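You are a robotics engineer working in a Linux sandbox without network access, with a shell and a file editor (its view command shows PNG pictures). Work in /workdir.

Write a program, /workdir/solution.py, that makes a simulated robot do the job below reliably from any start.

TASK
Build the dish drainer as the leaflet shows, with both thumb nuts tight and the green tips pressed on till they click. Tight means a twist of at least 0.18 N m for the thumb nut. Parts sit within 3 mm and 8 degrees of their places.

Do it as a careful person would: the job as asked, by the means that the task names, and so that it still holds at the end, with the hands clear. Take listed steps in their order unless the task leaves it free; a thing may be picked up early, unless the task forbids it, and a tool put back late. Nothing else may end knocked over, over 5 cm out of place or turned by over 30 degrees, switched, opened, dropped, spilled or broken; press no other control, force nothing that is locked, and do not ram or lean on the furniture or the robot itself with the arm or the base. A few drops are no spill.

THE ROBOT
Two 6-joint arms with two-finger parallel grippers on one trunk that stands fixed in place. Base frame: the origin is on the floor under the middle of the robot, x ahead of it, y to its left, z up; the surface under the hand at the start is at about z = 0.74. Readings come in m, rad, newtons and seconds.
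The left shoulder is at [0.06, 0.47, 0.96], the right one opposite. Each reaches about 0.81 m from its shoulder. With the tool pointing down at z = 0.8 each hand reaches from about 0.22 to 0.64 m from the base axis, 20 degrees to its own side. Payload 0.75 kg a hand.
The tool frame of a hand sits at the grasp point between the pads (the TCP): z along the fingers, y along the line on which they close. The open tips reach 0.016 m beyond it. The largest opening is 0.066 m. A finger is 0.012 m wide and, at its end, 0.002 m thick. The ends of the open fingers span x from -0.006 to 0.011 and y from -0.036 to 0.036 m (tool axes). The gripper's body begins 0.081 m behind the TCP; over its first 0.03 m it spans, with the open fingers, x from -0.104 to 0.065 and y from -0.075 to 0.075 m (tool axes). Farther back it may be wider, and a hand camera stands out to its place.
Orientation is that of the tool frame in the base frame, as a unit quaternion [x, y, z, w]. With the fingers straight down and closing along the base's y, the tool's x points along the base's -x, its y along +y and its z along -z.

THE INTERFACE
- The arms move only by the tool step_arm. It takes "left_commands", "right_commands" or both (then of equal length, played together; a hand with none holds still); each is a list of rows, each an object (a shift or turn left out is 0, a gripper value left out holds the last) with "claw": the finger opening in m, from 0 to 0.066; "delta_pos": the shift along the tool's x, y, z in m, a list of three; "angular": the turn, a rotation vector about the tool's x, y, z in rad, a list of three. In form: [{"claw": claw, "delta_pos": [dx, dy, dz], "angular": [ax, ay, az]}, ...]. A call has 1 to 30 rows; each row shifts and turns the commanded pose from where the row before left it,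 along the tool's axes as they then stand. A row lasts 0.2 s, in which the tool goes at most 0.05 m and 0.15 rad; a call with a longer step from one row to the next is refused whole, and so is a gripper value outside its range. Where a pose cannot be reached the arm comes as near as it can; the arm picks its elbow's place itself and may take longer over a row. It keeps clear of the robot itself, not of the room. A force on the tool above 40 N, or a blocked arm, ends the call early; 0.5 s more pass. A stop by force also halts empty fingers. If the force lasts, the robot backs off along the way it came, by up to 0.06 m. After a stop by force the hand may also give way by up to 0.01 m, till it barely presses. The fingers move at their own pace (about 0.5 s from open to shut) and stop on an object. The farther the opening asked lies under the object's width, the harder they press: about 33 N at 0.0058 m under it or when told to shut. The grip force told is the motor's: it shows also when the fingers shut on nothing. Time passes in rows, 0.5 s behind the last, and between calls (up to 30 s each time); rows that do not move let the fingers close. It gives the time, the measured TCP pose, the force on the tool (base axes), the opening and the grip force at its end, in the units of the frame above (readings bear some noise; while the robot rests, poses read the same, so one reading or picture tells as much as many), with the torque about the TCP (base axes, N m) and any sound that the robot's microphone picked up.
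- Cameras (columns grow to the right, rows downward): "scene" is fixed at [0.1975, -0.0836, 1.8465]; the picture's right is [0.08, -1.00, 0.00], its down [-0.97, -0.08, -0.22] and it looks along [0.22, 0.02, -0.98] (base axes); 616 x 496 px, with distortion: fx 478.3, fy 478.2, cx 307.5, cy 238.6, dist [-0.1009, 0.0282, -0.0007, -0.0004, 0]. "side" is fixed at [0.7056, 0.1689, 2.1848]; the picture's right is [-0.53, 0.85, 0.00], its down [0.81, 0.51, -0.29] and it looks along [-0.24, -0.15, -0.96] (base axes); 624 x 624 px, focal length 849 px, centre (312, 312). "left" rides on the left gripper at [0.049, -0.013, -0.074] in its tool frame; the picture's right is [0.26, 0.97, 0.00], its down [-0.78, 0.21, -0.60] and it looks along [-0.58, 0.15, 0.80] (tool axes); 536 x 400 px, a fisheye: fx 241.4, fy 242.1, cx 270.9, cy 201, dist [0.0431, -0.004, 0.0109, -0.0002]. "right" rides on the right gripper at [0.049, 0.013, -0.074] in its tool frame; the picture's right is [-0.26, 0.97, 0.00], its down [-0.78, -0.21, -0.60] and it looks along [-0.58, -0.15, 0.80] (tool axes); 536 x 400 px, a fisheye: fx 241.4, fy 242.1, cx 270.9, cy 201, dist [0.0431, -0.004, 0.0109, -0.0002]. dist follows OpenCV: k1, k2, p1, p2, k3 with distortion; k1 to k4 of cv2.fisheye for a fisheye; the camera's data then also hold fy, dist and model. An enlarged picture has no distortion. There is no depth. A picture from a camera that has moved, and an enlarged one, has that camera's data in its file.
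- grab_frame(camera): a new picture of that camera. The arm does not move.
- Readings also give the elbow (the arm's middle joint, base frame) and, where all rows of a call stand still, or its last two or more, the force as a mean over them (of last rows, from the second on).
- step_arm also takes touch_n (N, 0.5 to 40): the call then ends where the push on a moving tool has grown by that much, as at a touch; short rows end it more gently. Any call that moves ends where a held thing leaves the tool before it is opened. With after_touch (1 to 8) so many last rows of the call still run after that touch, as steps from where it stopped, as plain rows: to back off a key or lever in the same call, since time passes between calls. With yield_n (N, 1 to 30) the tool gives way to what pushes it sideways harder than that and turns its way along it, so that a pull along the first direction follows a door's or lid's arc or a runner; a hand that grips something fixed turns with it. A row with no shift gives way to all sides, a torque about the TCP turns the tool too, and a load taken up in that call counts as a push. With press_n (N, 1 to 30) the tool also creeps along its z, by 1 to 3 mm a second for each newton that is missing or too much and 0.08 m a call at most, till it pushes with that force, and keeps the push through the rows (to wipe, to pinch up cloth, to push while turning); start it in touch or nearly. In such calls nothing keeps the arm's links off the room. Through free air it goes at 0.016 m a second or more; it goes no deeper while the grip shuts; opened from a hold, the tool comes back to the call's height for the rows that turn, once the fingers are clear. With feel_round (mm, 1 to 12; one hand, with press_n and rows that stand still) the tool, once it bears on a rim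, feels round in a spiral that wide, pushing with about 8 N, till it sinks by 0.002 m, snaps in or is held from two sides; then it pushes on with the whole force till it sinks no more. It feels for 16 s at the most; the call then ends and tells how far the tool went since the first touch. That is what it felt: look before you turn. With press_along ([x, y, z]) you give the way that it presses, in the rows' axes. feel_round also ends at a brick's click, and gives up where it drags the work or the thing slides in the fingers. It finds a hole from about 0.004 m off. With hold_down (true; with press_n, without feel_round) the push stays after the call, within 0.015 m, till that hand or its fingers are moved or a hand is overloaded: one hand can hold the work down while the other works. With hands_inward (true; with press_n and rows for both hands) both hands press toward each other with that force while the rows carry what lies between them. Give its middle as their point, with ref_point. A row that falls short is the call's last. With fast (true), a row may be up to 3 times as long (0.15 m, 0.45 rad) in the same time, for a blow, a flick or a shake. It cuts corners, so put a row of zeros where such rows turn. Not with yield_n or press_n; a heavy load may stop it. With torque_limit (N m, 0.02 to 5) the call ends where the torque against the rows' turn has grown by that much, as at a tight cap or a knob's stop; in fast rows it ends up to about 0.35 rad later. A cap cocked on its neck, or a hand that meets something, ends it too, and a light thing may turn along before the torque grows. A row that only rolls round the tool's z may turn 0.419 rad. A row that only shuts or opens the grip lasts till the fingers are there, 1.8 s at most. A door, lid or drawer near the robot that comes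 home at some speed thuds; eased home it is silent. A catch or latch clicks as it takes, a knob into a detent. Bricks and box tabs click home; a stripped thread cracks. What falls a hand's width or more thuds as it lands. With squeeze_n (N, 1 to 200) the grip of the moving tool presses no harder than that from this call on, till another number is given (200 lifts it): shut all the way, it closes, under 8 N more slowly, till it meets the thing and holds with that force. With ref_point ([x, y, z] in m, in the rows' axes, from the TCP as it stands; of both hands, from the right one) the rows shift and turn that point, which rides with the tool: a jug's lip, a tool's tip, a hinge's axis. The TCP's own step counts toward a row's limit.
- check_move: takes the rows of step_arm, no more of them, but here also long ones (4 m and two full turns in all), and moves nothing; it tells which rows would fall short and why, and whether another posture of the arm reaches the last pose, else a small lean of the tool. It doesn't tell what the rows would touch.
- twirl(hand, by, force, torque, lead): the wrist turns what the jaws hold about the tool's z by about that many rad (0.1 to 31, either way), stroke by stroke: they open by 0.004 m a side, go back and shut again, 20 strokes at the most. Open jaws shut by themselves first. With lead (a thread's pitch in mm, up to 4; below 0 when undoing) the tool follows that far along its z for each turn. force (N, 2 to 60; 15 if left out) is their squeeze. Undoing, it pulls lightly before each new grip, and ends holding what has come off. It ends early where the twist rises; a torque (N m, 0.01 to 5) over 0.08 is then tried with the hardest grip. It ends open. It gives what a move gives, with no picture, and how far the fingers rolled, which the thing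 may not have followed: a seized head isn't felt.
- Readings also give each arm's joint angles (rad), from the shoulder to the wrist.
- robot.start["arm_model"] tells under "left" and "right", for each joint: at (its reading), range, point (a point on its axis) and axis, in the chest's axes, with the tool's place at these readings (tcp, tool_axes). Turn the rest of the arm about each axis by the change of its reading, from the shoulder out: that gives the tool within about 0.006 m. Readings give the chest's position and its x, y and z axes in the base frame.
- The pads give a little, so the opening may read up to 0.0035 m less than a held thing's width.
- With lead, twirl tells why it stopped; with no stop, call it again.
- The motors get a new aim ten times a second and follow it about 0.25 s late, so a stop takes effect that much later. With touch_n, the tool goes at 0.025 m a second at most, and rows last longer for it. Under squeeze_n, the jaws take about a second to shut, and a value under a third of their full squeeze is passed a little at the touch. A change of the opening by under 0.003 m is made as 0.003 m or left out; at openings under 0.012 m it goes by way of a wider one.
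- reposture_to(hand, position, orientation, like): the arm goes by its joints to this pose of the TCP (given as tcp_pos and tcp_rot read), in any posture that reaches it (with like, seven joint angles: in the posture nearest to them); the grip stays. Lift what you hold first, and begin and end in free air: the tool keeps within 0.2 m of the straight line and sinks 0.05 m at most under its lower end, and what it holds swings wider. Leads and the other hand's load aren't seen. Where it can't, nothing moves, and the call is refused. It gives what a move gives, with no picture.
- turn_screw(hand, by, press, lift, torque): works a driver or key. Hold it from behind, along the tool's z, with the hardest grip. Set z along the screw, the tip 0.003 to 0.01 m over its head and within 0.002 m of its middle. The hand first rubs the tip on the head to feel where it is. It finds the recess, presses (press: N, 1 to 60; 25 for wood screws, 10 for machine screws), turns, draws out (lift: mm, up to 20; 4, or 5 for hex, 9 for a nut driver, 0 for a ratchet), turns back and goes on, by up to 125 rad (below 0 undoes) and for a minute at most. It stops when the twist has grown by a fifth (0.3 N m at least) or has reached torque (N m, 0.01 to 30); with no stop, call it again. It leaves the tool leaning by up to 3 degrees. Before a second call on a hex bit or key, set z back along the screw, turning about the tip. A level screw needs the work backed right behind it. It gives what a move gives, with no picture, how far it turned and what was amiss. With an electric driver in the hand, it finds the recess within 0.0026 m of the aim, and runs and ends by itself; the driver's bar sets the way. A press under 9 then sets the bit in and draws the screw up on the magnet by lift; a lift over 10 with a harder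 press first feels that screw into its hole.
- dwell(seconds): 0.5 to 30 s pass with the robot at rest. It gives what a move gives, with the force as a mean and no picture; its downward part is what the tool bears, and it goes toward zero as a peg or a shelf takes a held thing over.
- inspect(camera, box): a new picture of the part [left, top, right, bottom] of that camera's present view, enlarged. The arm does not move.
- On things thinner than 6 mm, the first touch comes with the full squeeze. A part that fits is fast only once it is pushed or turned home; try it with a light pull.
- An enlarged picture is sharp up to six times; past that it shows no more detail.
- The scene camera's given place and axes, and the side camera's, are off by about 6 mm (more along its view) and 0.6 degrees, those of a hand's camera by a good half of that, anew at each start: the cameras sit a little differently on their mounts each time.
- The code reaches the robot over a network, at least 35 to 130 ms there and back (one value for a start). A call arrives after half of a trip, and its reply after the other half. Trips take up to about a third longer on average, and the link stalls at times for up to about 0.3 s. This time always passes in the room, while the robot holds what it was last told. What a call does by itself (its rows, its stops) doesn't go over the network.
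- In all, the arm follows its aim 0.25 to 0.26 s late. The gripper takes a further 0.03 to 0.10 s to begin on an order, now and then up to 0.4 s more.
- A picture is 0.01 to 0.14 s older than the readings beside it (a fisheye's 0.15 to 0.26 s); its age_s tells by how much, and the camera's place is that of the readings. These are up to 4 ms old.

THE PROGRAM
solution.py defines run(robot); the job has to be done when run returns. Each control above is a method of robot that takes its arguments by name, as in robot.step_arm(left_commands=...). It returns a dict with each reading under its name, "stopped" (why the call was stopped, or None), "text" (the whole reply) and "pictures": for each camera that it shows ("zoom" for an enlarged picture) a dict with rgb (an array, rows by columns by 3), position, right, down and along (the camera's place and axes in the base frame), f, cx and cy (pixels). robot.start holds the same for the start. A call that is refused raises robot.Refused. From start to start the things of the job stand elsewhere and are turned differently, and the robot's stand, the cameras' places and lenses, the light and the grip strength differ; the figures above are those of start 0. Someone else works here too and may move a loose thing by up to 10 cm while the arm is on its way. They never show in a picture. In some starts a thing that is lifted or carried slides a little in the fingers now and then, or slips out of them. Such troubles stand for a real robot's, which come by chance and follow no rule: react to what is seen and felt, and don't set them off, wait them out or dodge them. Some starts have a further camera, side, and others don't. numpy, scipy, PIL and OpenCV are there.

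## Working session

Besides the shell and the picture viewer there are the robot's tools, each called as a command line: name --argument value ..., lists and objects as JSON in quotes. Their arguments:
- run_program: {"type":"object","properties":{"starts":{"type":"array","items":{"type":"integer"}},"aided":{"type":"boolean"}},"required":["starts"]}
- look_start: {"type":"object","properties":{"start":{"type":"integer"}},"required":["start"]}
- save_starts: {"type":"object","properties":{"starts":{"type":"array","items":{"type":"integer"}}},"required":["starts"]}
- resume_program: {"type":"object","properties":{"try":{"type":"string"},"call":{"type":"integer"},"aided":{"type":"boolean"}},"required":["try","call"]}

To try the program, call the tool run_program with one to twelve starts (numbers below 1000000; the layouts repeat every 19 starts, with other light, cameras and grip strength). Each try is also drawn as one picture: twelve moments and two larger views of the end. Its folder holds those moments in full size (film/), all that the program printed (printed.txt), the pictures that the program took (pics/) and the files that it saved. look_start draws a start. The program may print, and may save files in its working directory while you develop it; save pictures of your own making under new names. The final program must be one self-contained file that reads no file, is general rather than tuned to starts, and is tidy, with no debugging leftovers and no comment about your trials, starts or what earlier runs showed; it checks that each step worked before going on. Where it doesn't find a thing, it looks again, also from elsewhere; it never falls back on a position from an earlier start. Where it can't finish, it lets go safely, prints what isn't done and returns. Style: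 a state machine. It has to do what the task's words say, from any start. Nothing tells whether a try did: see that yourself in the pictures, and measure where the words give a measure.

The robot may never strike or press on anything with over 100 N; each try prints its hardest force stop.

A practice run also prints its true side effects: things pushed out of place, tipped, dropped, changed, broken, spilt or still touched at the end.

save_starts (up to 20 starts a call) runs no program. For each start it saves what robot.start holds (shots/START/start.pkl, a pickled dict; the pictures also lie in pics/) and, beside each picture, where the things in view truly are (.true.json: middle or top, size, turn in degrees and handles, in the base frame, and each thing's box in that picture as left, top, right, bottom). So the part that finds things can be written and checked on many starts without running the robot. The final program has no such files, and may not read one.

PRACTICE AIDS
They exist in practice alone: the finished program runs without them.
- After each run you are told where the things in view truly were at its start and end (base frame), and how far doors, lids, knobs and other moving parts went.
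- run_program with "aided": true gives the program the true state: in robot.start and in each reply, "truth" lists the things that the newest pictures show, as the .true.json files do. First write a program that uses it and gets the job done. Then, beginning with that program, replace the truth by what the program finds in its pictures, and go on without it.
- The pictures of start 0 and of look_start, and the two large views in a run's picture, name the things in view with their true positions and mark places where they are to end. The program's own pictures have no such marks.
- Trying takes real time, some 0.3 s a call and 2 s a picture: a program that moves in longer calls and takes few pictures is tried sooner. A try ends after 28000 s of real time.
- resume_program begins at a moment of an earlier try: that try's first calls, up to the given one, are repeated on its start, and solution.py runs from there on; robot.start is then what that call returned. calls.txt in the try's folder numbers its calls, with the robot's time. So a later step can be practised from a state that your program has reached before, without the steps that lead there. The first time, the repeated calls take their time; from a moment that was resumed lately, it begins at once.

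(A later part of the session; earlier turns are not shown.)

View /workdir/pics/m.png

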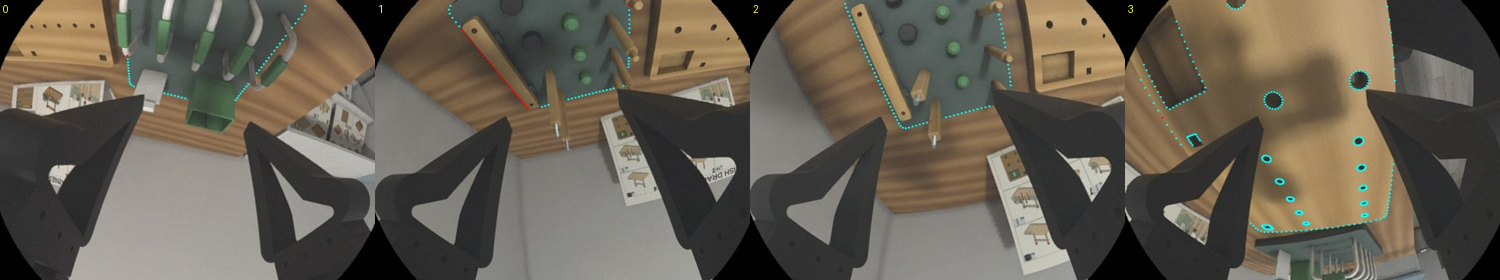

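```bash
cd /workdir; cat dev/build.sh; wc -l src/*.py; cat src/a_geom.py src/b_shapes.py src/c_parts.py
```

```text
#!/bin/bash
cd /workdir; cat src/*.py > dev/lib.py; python3 -c "import sys,time; sys.path.insert(0,'dev'); t=time.time(); import lib; print('built',len(open('dev/lib.py').read().splitlines()),'lines, import %.1fs'%(time.time()-t))"
   95 src/a_geom.py
  121 src/b_shapes.py
   64 src/c_parts.py
  160 src/d_view.py
  169 src/e_world.py
  228 src/f_arm.py
   83 src/g_kinds.py
  156 src/h_job.py
 1076 total
import itertools

import cv2
import numpy as np
from scipy.spatial import ConvexHull
from scipy.spatial.transform import Rotation

# ---------------------------------------------------------------- geometry

MM = 1e-3
DEG = np.pi / 180
UP = np.array([0., 0., 1.])


def rot(v):
    return Rotation.from_rotvec(v).as_matrix()


def rotvec(R):
    return Rotation.from_matrix(R).as_rotvec()


def Rx(a):
    c, s = np.cos(a), np.sin(a)
    return np.array([[1, 0, 0], [0, c, -s], [0, s, c]])


def Ry(a):
    c, s = np.cos(a), np.sin(a)
    return np.array([[c, 0, s], [0, 1, 0], [-s, 0, c]])


def Rz(a):
    c, s = np.cos(a), np.sin(a)
    return np.array([[c, -s, 0], [s, c, 0], [0, 0, 1]])


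def pose(p=(0, 0, 0), R=None):
    T = np.eye(4)
    T[:3, 3] = p
    if R is not None:
        T[:3, :3] = R
    return T


def mm(x=0., y=0., z=0., R=None):
    """A pose whose shift is given in millimetres."""
    return pose(np.array([x, y, z]) * MM, R)


def inv(T):
    return pose(-T[:3, :3].T @ T[:3, 3], T[:3, :3].T)


def at(T, points):
    return np.asarray(points, float) @ T[:3, :3].T + T[:3, 3]


def norm(v):
    return np.linalg.norm(v, axis=-1)


def unit(v):
    return v / np.maximum(norm(v), 1e-12)[..., None]


def yaw_of(T):
    return np.arctan2(T[1, 0], T[0, 0])


def wrap(angle, period=2 * np.pi):
    return (angle + period / 2) % period - period / 2


def twisted(T, twist, about):
    """T shifted by twist[:3] and turned by twist[3:] about a point."""
    return pose(about + twist[:3], rot(twist[3:])) @ pose(-about) @ T


def twist_between(A, B, about):
    D = B @ inv(A)
    return np.r_[at(D, about) - about, rotvec(D[:3, :3])]


def blend(A, B, share):
    return twisted(A, share * twist_between(A, B, A[:3, 3]), A[:3, 3])


def line(A, B, pace):
    """Poses from A to B, no farther apart than the pace."""
    twist = twist_between(A, B, A[:3, 3])
    count = int(max(norm(twist[:3]), .25 * norm(twist[3:])) / pace) + 1
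    return [blend(A, B, (k + 1) / count) for k in range(count)]


# ---------------------------------------------------------------- shapes (mm)

# Colours as (log red/green, log blue/green).
WOOD, TEAL, GREEN, GREY = (.25, -.45), (-.17, -.05), (-.42, -.46), (.02, -.02)
SMOOTH, CREASE, RIM = 0, 1, 2


class Shape:
    """A body's visible edges (points with their faces' normals), its convex pieces and points on those."""

    def __init__(self, edges=np.zeros((0, 16)), hulls=(), skin=np.zeros((0, 3))):
        self.edges, self.hulls, self.skin = edges, list(hulls), skin

    def __add__(self, other):
        return Shape(np.vstack([self.edges, other.edges]), self.hulls + other.hulls,
                     np.vstack([self.skin, other.skin]))

    def moved(self, T):
        edges = self.edges.copy()
        edges[:, :12] = (edges[:, :12].reshape(-1, 3) @ T[:3, :3].T).reshape(-1, 12)
        edges[:, :3] += T[:3, 3]
        return Shape(edges, [hull @ inv(T) for hull in self.hulls], at(T, self.skin))


def join(shapes):
    return sum(shapes, Shape())


def disc(radius, z, n=36):
    a = np.arange(n) * 2 * np.pi / n
    return np.stack([radius * np.cos(a), radius * np.sin(a), np.full(n, z)], 1)


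def oblong(width, depth, radius, z, n=4):
    ring = []
    for k, (sx, sy) in enumerate([(1, 1), (-1, 1), (-1, -1), (1, -1)]):
        for a in (k + np.linspace(0, 1, n if radius else 1)) * np.pi / 2:
            ring.append([sx * (width / 2 - radius) + radius * np.cos(a),
                         sy * (depth / 2 - radius) + radius * np.sin(a), z])
    return np.array(ring)


def edge_points(starts, ends, faces_a, faces_b, colour, step, kind=None):
    rows = []
    for a, b, na, nb in zip(*(np.reshape(x, (-1, 3)) for x in (starts, ends, faces_a, faces_b))):
        length = norm(b - a)
        count = max(1, round(length / step))
        sort = kind or (CREASE if na @ nb < .5 else SMOOTH)
        for t in (np.arange(count) + .5) / count:
            rows.append(np.r_[(a + t * (b - a)) * MM, unit(b - a), na, nb, sort,
                              min(1., length / count / step), colour])
    return np.array(rows)


def solid(points):
    """A convex piece that only hides things or stands in the way."""
    hull = ConvexHull(np.reshape(points, (-1, 3)) * MM)
    corners = hull.points[hull.simplices]
    shares = np.linspace(0, 1, int(np.ptp(hull.points, axis=0).max() / (8 * MM)) + 2)[:, None, None, None]
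    skin = (shares * corners + (1 - shares) * np.roll(corners, 1, 1)).reshape(-1, 3)
    skin = skin[np.unique(np.floor(skin / (7 * MM)), axis=0, return_index=True)[1]]
    return Shape(hulls=[np.unique(hull.equations.round(6), axis=0)], skin=np.vstack([hull.points, skin]))


def block(width, depth, low, high):
    return solid([oblong(width, depth, 0, low), oblong(width, depth, 0, high)])


def loft(rings, colour, step=3., convex=True):
    """The skin over a stack of rings, closed at both ends."""
    rings = np.array(rings, float)
    ahead = np.roll(rings, -1, 1)
    sides = unit(np.cross(ahead[1:] - rings[:-1], rings[1:] - ahead[:-1]))
    caps = [np.tile(unit(np.cross(r, np.roll(r, -1, 0)).sum(0)), (1, len(r), 1)) for r in rings[[0, -1]]]
    faces = np.concatenate([-caps[0], sides, caps[1]])
    edges = np.vstack([edge_points(rings[:-1], rings[1:], np.roll(sides, 1, 1), sides, colour, step),
                       edge_points(rings, ahead, faces[:-1], faces[1:], colour, step)])
    stride = max(1, rings.shape[1] // 12)
    return Shape(edges) + (solid(rings[:, ::stride]) if convex else Shape())


def lathe(profile, colour, step=3.):
    return loft([disc(r, z) for r, z in profile], colour, step)


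def bevelled(width, depth, low, high, radius, colour, step=3.):
    insets = [(.9, low), (.3, low + .3 * radius), (0, low + radius),
              (0, high - radius), (.3, high - .3 * radius), (.9, high)]
    rings = [oblong(width - 2 * k * radius, depth - 2 * k * radius, (1 - k) * radius, z) for k, z in insets]
    return loft(rings, colour, step, convex=False) + block(width - radius / 2, depth - radius / 2, low, high)


def rim(ring, hole, colour, step=3.):
    """The border of a lit top face, round a hole or round the outside."""
    ahead = np.roll(ring, -1, 0)
    wall = unit(np.cross(ahead - ring, UP)) * (-1 if hole else 1)
    return Shape(edge_points(ring, ahead, np.tile(UP, (len(ring), 1)), wall, colour, step, RIM))


def pierces(hulls, eye, points, margin):
    """Which of the sight lines from the eye to the points pass through a convex piece."""
    hit = np.zeros(len(points), bool)
    for planes in hulls:
        start = planes[:, :3] @ eye + planes[:, 3] - margin
        rate = (points - eye) @ planes[:, :3].T
        t = -start / np.where(np.abs(rate) < 1e-12, 1e-12, rate)
        enter = np.where(rate < 0, t, 0).max(1)
        leave = np.where(rate >= 0, t, 1).min(1)
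        hit |= np.maximum(enter, 0) < np.minimum(leave, 1)
    return hit


def gap(a, b, T):
    """No more than the distance between two shapes, with b at the pose T in a's frame."""
    least = 1.
    for hulls, points in ((a.hulls, at(T, b.skin)), (b.hulls, at(inv(T), a.skin))):
        for planes in hulls:
            least = min(least, (planes[:, :3] @ points.T + planes[:, 3:]).max(0).min())
    return least


# The boards' frames lie in their top faces: x to the robot's right, y away from it.
POST_HOLES = {'left': (-150, 85), 'right': (35, 85)}
HOOP_PLACES = [(u, -30) for u in (-5, -40, -75, -110, -145)]
PEG_HOLES = [(50, -15), (130, -15), (50, -82), (130, -82)]
POCKET = (115, 66)


def make_base():
    holes = [disc(4.55, 0, 16) + (u, v + side, 0) for u, v in HOOP_PLACES for side in (-45, 45)]
    holes += [disc(7.3, 0, 20) + (*place, 0) for place in PEG_HOLES]
    holes += [oblong(14.6, 14.6, 0, 0) + (*place, 0) for place in POST_HOLES.values()]
    return (join(rim(ring, True, WOOD, 2.5) for ring in holes)
            + rim(oblong(77, 57, 0, 0) + (*POCKET, 0), True, WOOD, 6)
            + rim(oblong(340, 220, 12, 0), False, WOOD, 9) + block(336, 216, -25, -1))


def make_tray(width=230, depth=270, r=12):
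    return loft([oblong(width, depth, r, z) for z in (-20, 0)], TEAL, 8, convex=False) + block(width - 4, depth - 4, -20, -1)


def make_peg(r=7, shoulder=100, rs=4., top=112):
    return lathe([(r, 0), (r, shoulder)], WOOD, 4) + lathe([(rs, shoulder), (rs, top)], WOOD)


def make_post(w=14, bevel=1., shoulder=125.5, rs=3, top=145.3):
    return bevelled(w, w, 0, shoulder, bevel, WOOD, 4) + lathe([(rs, shoulder), (rs, top)], GREY)


def make_rail(length=215, w=24, h=12, r=5.5, hole=4.1):
    return (loft([oblong(length, w, r, 0), oblong(length, w, r, h)], WOOD, 5)
            + join(rim(disc(hole, h, 16) + (x, 0, 0), True, WOOD, 1.5) for x in (-92.5, 92.5)))


def make_nut(r=14, h=18, rt=12.2, hs=16.2):
    return lathe([(r, 0), (r, hs), (rt, h)], GREY)


def make_tip(r=9.6, hs=19.6, rt=5.2, h=23):
    return lathe([(r, 0), (r, hs), (rt, h)], GREEN, 2)


def make_cup(w=75.8, d=55.8, h=80, wall=2.8, r=.6):
    outside = loft([oblong(w, d, r, 0), oblong(w, d, r, h)], GREEN, 5)
    return outside + rim(oblong(w - 2 * wall, d - 2 * wall, 0, h), True, GREEN, 5)


def make_divider(w=48.6, t=4, h=87, tw=36, tt=12, tl=86.5, top=100, bevel=2.5):
    return loft([oblong(t, w, 0, 0), oblong(t, w, 0, h)], GREY, 4) + bevelled(tt, tw, tl, top, bevel, GREY)


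def make_hoop(r=4, half=45, bar=88.3, bend=18, sw=12, sl=44, sh=16, bevel=2.6):
    arc = np.linspace(0, np.pi / 2, 6)
    path = [(-half, 0, 0)] + [(bend * (1 - np.cos(a)) - half, bar - bend * (1 - np.sin(a)), a) for a in arc]
    path.append((-sl / 2, bar, np.pi / 2))
    tube = loft([disc(r, 0, 24) @ Rx(-a).T + (0, y, z) for y, z, a in path], GREY, 4, convex=False)
    tube += block(1.6 * r, 1.6 * r, 0, bar - bend).moved(mm(y=-half))
    tube += solid([(x, y, z) for x in (-r, r) for y, z, _ in path[1:]])
    return tube + tube.moved(mm(R=Rz(np.pi))) + bevelled(sw, sl, bar - sh / 2, bar + sh / 2, bevel, GREEN)


BASE, TRAY, PEG, POST, RAIL = make_base(), make_tray(), make_peg(), make_post(), make_rail()
NUT, TIP, CUP, DIVIDER, HOOP = make_nut(), make_tip(), make_cup(), make_divider(), make_hoop()
```

```bash
cd /workdir; cat src/d_view.py src/e_world.py
```

```text
# ---------------------------------------------------------------- pictures

def camera_pose(picture):
    u, _, vt = np.linalg.svd(np.array([picture[k] for k in ('right', 'down', 'along')], float).T)
    return pose(picture['position'], u @ vt)


class View:
    """A picture with its lens. Points and twists are in the camera's frame."""

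    def __init__(self, picture, camera):
        self.camera = camera
        self.rgb = np.asarray(picture['rgb'], np.float32)
        self.size = np.array(self.rgb.shape[1::-1])
        self.focal = np.array([picture['f'], picture.get('fy', picture['f'])])
        self.centre = np.array([picture['cx'], picture['cy']])
        self.model, self.dist = picture.get('model'), picture.get('dist')
        self.blurred = {}

    def pixels(self, points):
        xy, z = points[..., :2], points[..., 2:]
        if self.model == 'fisheye':
            r = np.maximum(norm(xy)[..., None], 1e-12)
            angle = np.arctan2(r, z)
            xy = xy * angle * np.polyval([*self.dist[3::-1], 1], angle ** 2) / r
        else:
            xy = xy / np.maximum(z, 1e-3)
            if self.model:
                k1, k2, p1, p2, k3 = self.dist
                r2 = np.minimum(norm(xy)[..., None] ** 2, 1.)
                xy = xy * (np.polyval([k3, k2, k1, 1], r2) + 2 * (xy @ [p2, p1])[..., None]) + r2 * [p2, p1]
        return xy * self.focal + self.centre

    def shows(self, uv, border=4):
        inside = np.all((uv > border) & (uv < self.size - 1 - border), -1)
        if self.model == 'fisheye':
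            inside &= norm(uv - self.centre) < .51 * self.size[0] - border
        return inside

    def colours(self, uv, blur):
        if blur not in self.blurred:
            self.blurred[blur] = cv2.GaussianBlur(self.rgb, (0, 0), blur)
        uv = uv.astype(np.float32)
        return cv2.remap(self.blurred[blur], uv[..., 0], uv[..., 1], cv2.INTER_LINEAR,
                         borderMode=cv2.BORDER_REPLICATE)


def likeness(rgb, colour):
    """How well pixels match a colour, from 0 to 1, whatever their brightness."""
    chroma = np.log((rgb[..., ::2] + 4) / (rgb[..., 1:2] + 4))
    return np.exp(-(norm(chroma - colour) / .3) ** 4)


def strength(step, lit):
    """The size of steps in colour. Lit faces' borders count by their drop in brightness alone."""
    mean = step.mean(-1)
    return np.where(lit[:, None], mean, np.hypot(mean, 1.5 * norm(step - mean[..., None])))


class Outline:
    """The edges of a shape that a view should show, with the shape at T before the camera."""

    def __init__(self, view, shape, T, hulls):
        self.view = view
        eye = inv(T)[:3, 3]
        E = shape.edges
        facing = np.stack([((eye - E[:, :3]) * E[:, k:k + 3]).sum(1) > 0 for k in (6, 9)], 1)
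        border = facing[:, 0] != facing[:, 1]
        keep = np.where(E[:, 12] == RIM, facing[:, 0], border | (facing[:, 0] & (E[:, 12] == CREASE)))
        E, border = E[keep], border[keep]
        points = at(T, E[:, :3])
        uv = view.pixels(points)
        keep = view.shows(uv)
        keep[keep] = ~(pierces(shape.hulls, eye, E[keep, :3], -.5 * MM)
                       | pierces(hulls, np.zeros(3), points[keep], .3 * MM))
        E, border, self.points, self.uv = E[keep], border[keep], points[keep], uv[keep]
        self.lit, self.colour = E[:, 12] == RIM, E[:, 14:]
        self.border = border & ~self.lit
        self.weight = E[:, 13] * np.where(border | self.lit, 1, .3)
        outward = np.where(self.lit[:, None], E[:, 9:12], E[:, 6:9] + E[:, 9:12])
        along, across = (view.pixels(self.points + 1e-4 * d @ T[:3, :3].T) - self.uv for d in (E[:, 3:6], outward))
        normal = unit(along[:, ::-1] * [1, -1])
        self.normal = normal * np.where((across * normal).sum(1) < 0, -1, 1)[:, None]

    def jacobian(self, about):
        """How far each edge moves outward, in pixels, with a twist about a point."""
        slope = np.stack([((self.view.pixels(self.points + d) - self.uv) * self.normal).sum(1)
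                          for d in 1e-5 * np.eye(3)], 1) / 1e-5
        return np.hstack([slope, np.cross(self.points - about, slope)])

    def colour_fit(self, inner, outer, pick):
        match, beyond = (likeness(c, self.colour[pick, None]) for c in (inner, outer))
        return (.15 + .85 * match) * (1 - .45 * beyond * self.border[pick, None])

    def rate(self, twists, about, blur):
        """How well the picture bears out each of these twists of the shape, from 0 to 1."""
        total = np.cumsum(self.weight)
        pick = np.searchsorted(total, (np.arange(70) + .5) / 70 * total[-1])
        points, reach = self.points[pick, None], (1 + blur) * self.normal[pick, None]
        lever = np.cross(twists[:, 3:], points - about)
        uv = self.view.pixels(points + twists[:, :3] + lever + .5 * np.cross(twists[:, 3:], lever))
        inner, outer = self.view.colours(uv - reach, blur), self.view.colours(uv + reach, blur)
        contrast = strength(inner - outer, self.lit[pick]) / (np.maximum(inner, outer).mean(-1) + 15)
        edge = np.tanh(np.maximum(contrast, 0) / .2) * self.colour_fit(inner, outer, pick)
        return (edge * self.view.shows(uv)).mean(0)

    def offsets(self, reach):
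        """The distance in pixels to the likeliest edge near each point, and how clear that edge is."""
        s = np.arange(-reach - 3.5, reach + 3.6, .5)
        line = self.view.colours(self.uv[:, None] + s[:, None] * self.normal[:, None], .7)
        level = line.mean(-1)
        slope = strength(line[:, :-4] - line[:, 4:], self.lit)
        before, here, after = slope[:, 2:-4], slope[:, 3:-3], slope[:, 4:-2]
        offset = s[5:-5] + .25 * (before - after) / np.minimum(before - 2 * here + after, -1e-6)
        clarity = here / (np.maximum(level[:, 1:-9], level[:, 9:-1]) + 15)
        clarity *= (here >= before) & (here > after) * (clarity > .025)
        clarity = np.minimum(clarity / .12, 1) * self.colour_fit(line[:, 1:-9], line[:, 9:-1], slice(None))
        best = np.arange(len(line)), (clarity * np.exp(-(np.clip(offset, -99, 99) / reach) ** 2)).argmax(1)
        return np.clip(offset[best], -99, 99), clarity[best]


def fit_shape(view, shape, T, hulls, about, spread, rng):
    """Fits a shape expected at T, within the covariance spread of twists about a point.

    Returns the twist found, its information matrix, the share of the outline that was
    confirmed and the length of that outline, or None if too little of the shape is in view.
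    """
    outline = Outline(view, shape, T, hulls)
    if outline.weight.sum() < 5:
        return None
    spread = spread + 1e-12 * np.eye(6)
    root, firmness = np.linalg.cholesky(spread), np.linalg.inv(spread)
    doubt = np.percentile(norm(outline.jacobian(about) @ root), 75)
    guesses, width = np.zeros((1, 6)), 1.2
    while doubt * width > 1.5:
        count = int(np.clip(60 * doubt * width, 600, 8000))
        guesses = np.vstack([guesses, guesses[np.arange(count) % len(guesses)] + width * rng.normal(size=(count, 6))])
        blur = float(np.clip(np.round(doubt * width / 8), 1, 5))
        score = outline.rate(guesses @ root.T, about, blur) - .003 * norm(guesses) ** 2
        guesses, width = guesses[np.argsort(-score)[:20]], width * .35
    twist = root @ guesses[0]
    noise = .25 * np.sqrt(max(1., view.focal[0] / 400))
    for reach in (6, 4, 3, 2.5, 2.5):
        outline = Outline(view, shape, twisted(T, twist, about), hulls)
        if outline.weight.sum() < 5:
            return None
        offset, clarity = outline.offsets(reach)
        J = outline.jacobian(about + twist[:3])
        trust = outline.weight * clarity / (noise ** 2 * max(1., outline.weight.sum() / 25))
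        change = np.zeros(6)
        for k in range(5):
            tolerance = max(.5 * reach * .8 ** k, 3 * noise)
            w = trust / (1 + ((offset - J @ change) / tolerance) ** 2) ** 2
            info = J.T @ (J * w[:, None])
            change = np.linalg.solve(info + firmness, J.T @ (w * offset) - firmness @ twist)
        twist = np.r_[twist[:3] + change[:3], rotvec(rot(change[3:]) @ rot(twist[3:]))]
    confirmed = (np.abs(offset - J @ change) < 4 * noise) * np.minimum(2 * clarity, 1)
    return twist, info, confirmed @ outline.weight / outline.weight.sum(), outline.weight.sum()


# ---------------------------------------------------------------- the arms' kinematics

UPPER_ARM, FOREARM, HAND = np.array([.05955, 0, .3]), .3, .1998
JOINT_LOW = np.array([-3., -1.75, .42, -3., -1.75, -3.])
JOINT_HIGH = np.array([3., 1.18, 2.9, 3., 2.12, 3.])
DOWN = np.diag([-1., 1., -1.])


def chain(shoulder, q):
    """The tool's pose, the joints' axes and a point on each axis."""
    waist = Rz(q[0])
    elbow = shoulder + waist @ Ry(q[1]) @ UPPER_ARM
    forearm = waist @ Ry(q[1] + q[2]) @ Rz(q[3])
    wrist = elbow + forearm[:, 2] * FOREARM
    R = forearm @ Ry(q[4]) @ Rz(q[5])
    axes = np.array([UP, waist[:, 1], waist[:, 1], forearm[:, 2], forearm[:, 1], R[:, 2]])
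    return pose(wrist + R[:, 2] * HAND, R), axes, np.array([shoulder, shoulder, elbow, wrist, wrist, wrist])


def joint_twists(shoulder, q, about):
    _, axes, points = chain(shoulder, q)
    return np.vstack([np.cross(axes, about - points).T, axes.T])


def solve_joints(shoulder, T, near):
    """The joint angles nearest to the given ones that put the tool at T, or None."""
    wrist = T[:3, 3] - T[:3, 2] * HAND - shoulder
    upper, crank = norm(UPPER_ARM), np.arctan2(UPPER_ARM[0], UPPER_ARM[2])
    cosine = (wrist @ wrist - upper ** 2 - FOREARM ** 2) / (2 * upper * FOREARM)
    if abs(cosine) > 1:
        return None
    bend = np.arccos(cosine)
    lift = np.arccos(wrist[2] / norm(wrist)) - np.arctan2(FOREARM * np.sin(bend), upper + FOREARM * cosine)
    waist = np.arctan2(wrist[1], wrist[0])
    R = (Rz(waist) @ Ry(lift + bend)).T @ T[:3, :3]
    q = np.array([waist, lift - crank, bend + crank, np.arctan2(R[1, 2], R[0, 2]),
                  np.arccos(np.clip(R[2, 2], -1, 1)), np.arctan2(R[2, 1], -R[2, 0])])
    flipped = q * [1, 1, 1, 1, -1, 1] + [0, 0, 0, np.pi, 0, np.pi]
    return min(wrap(q), wrap(flipped), key=lambda x: np.abs(x - near).sum() + 20 * np.any(np.abs(x) > 2.9))


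def gravity_torques(shoulder, q):
    T, axes, points = chain(shoulder, q)
    links = [(1., (points[1] + points[2]) / 2, 2), (.8, (points[2] + points[3]) / 2, 3),
             (.9, .55 * points[3] + .45 * T[:3, 3], 6)]
    return sum(-9.8 * mass * (np.cross(centre - points, UP) * axes).sum(1) * (np.arange(6) < joints)
               for mass, centre, joints in links)


# ---------------------------------------------------------------- where everything is

def spreads(shift, turn):
    """Standard deviations of a pose, from millimetres and degrees."""
    return np.r_[np.broadcast_to(shift, 3) * MM, np.broadcast_to(turn, 3) * DEG]


class Body:
    """A rigid thing at the pose T in its parent's frame: the room (None), another body or a hand."""

    def __init__(self, name, shape, parent, T):
        self.name, self.shape, self.parent, self.T = name, shape, parent, T

    def pose(self):
        return self.parent.pose() @ self.T if self.parent else self.T

    def correct(self, change):
        self.T = self.T @ pose(change[:3], rot(change[3:]))

    def twists(self, about):
        T = self.pose()
        R = T[:3, :3]
        return np.block([[R, np.cross(R.T, about - T[:3, 3]).T], [np.zeros((3, 3)), R]])


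class World:
    """One Kalman filter over the arms' reading errors, the cameras' mounts and all bodies' poses."""

    def __init__(self):
        self.slots, self.P = {}, np.zeros((0, 0))
        self.rng = np.random.default_rng(0)

    def add(self, item, spread):
        n = len(self.P)
        self.slots[item] = slice(n, n + len(spread))
        self.P = np.pad(self.P, (0, len(spread)))
        self.loosen(item, spread)
        return item

    def loosen(self, item, spread, frame=None):
        """Adds doubt about an item: along its own axes, or along and about those of another frame."""
        root, slot = np.diag(spread), self.slots[item]
        if frame is not None:
            root = np.linalg.solve(item.twists(frame[:3, 3]), np.kron(np.eye(2), frame[:3, :3]) @ root)
        self.P[slot, slot] += root @ root.T

    def forget(self, item, spread):
        slot = self.slots[item]
        self.P[slot], self.P[:, slot] = 0, 0
        self.loosen(item, spread)

    def twists(self, item, about):
        """How the state moves an item, as twists about a point of the room."""
        G = np.zeros((6, len(self.P)))
        while item:
            G[:, self.slots[item]] = item.twists(about)
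            item = item.parent
        return G

    def attach(self, body, parent):
        """Hands a body over to another parent, where it is."""
        T, slot = body.pose(), self.slots[body]
        F = np.eye(len(self.P))
        F[slot] = np.linalg.solve(body.twists(T[:3, 3]), self.twists(body, T[:3, 3]) - self.twists(parent, T[:3, 3]))
        self.P = F @ self.P @ F.T
        body.parent, body.T = parent, inv(parent.pose()) @ T if parent else T

    def put(self, body, parent, T, spread):
        body.parent, body.T = parent, T
        self.forget(body, spread)

    def relative(self, body, camera, about):
        """The body's pose before a camera, and how the state twists it about a point of that frame."""
        C = camera.pose()
        point = at(C, about)
        return inv(C) @ body.pose(), np.kron(np.eye(2), C[:3, :3].T) @ (self.twists(body, point) - self.twists(camera, point))

    def hiding(self, body, camera):
        """The convex pieces of everything but this body, in a camera's frame."""
        C = camera.pose()
        frames = [(other.shape, inv(other.pose()) @ C) for other in self.slots if other is not body and other.shape]
        return [hull @ T for shape, T in frames for hull in shape.hulls]

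    def clearance(self, movers, skip):
        """The least gap between these shapes, each at a pose, and the things in the room."""
        least = .05
        for other in self.slots:
            if other.shape and other not in skip:
                frame = inv(other.pose())
                low, high = other.shape.skin.min(0) - least, other.shape.skin.max(0) + least
                for shape, T in movers:
                    skin = at(frame @ T, shape.skin)
                    if np.all(skin.max(0) > low) and np.all(skin.min(0) < high):
                        least = min(least, gap(other.shape, shape, frame @ T))
        return least

    def observe(self, view, body, need=.5, slack=None, shape=None):
        """Looks for a body in a view, and corrects the state if that share of its outline is there."""
        shape = shape or body.shape
        about = at(inv(view.camera.pose()) @ body.pose(), shape.edges[:, :3].mean(0))
        before = self.P.copy()
        if slack is not None:
            self.loosen(body, *slack)
        T, G = self.relative(body, view.camera, about)
        S = G @ self.P @ G.T + 1e-12 * np.eye(6)
        found = fit_shape(view, shape, T, self.hiding(body, view.camera), about, S, self.rng)
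        if found is None or found[2] < need:
            self.P = before
            return False
        twist, info = found[:2]
        seen, gain = twisted(T, twist, about), self.P @ np.linalg.solve(S, G).T
        for _ in range(3):
            change = gain @ twist_between(inv(view.camera.pose()) @ body.pose(), seen, about)
            for item, slot in self.slots.items():
                item.correct(change[slot])
        self.P = self.P - gain @ (S - np.linalg.solve(np.eye(6) + S @ info, S)) @ gain.T
        self.P = (self.P + self.P.T) / 2
        return True
```

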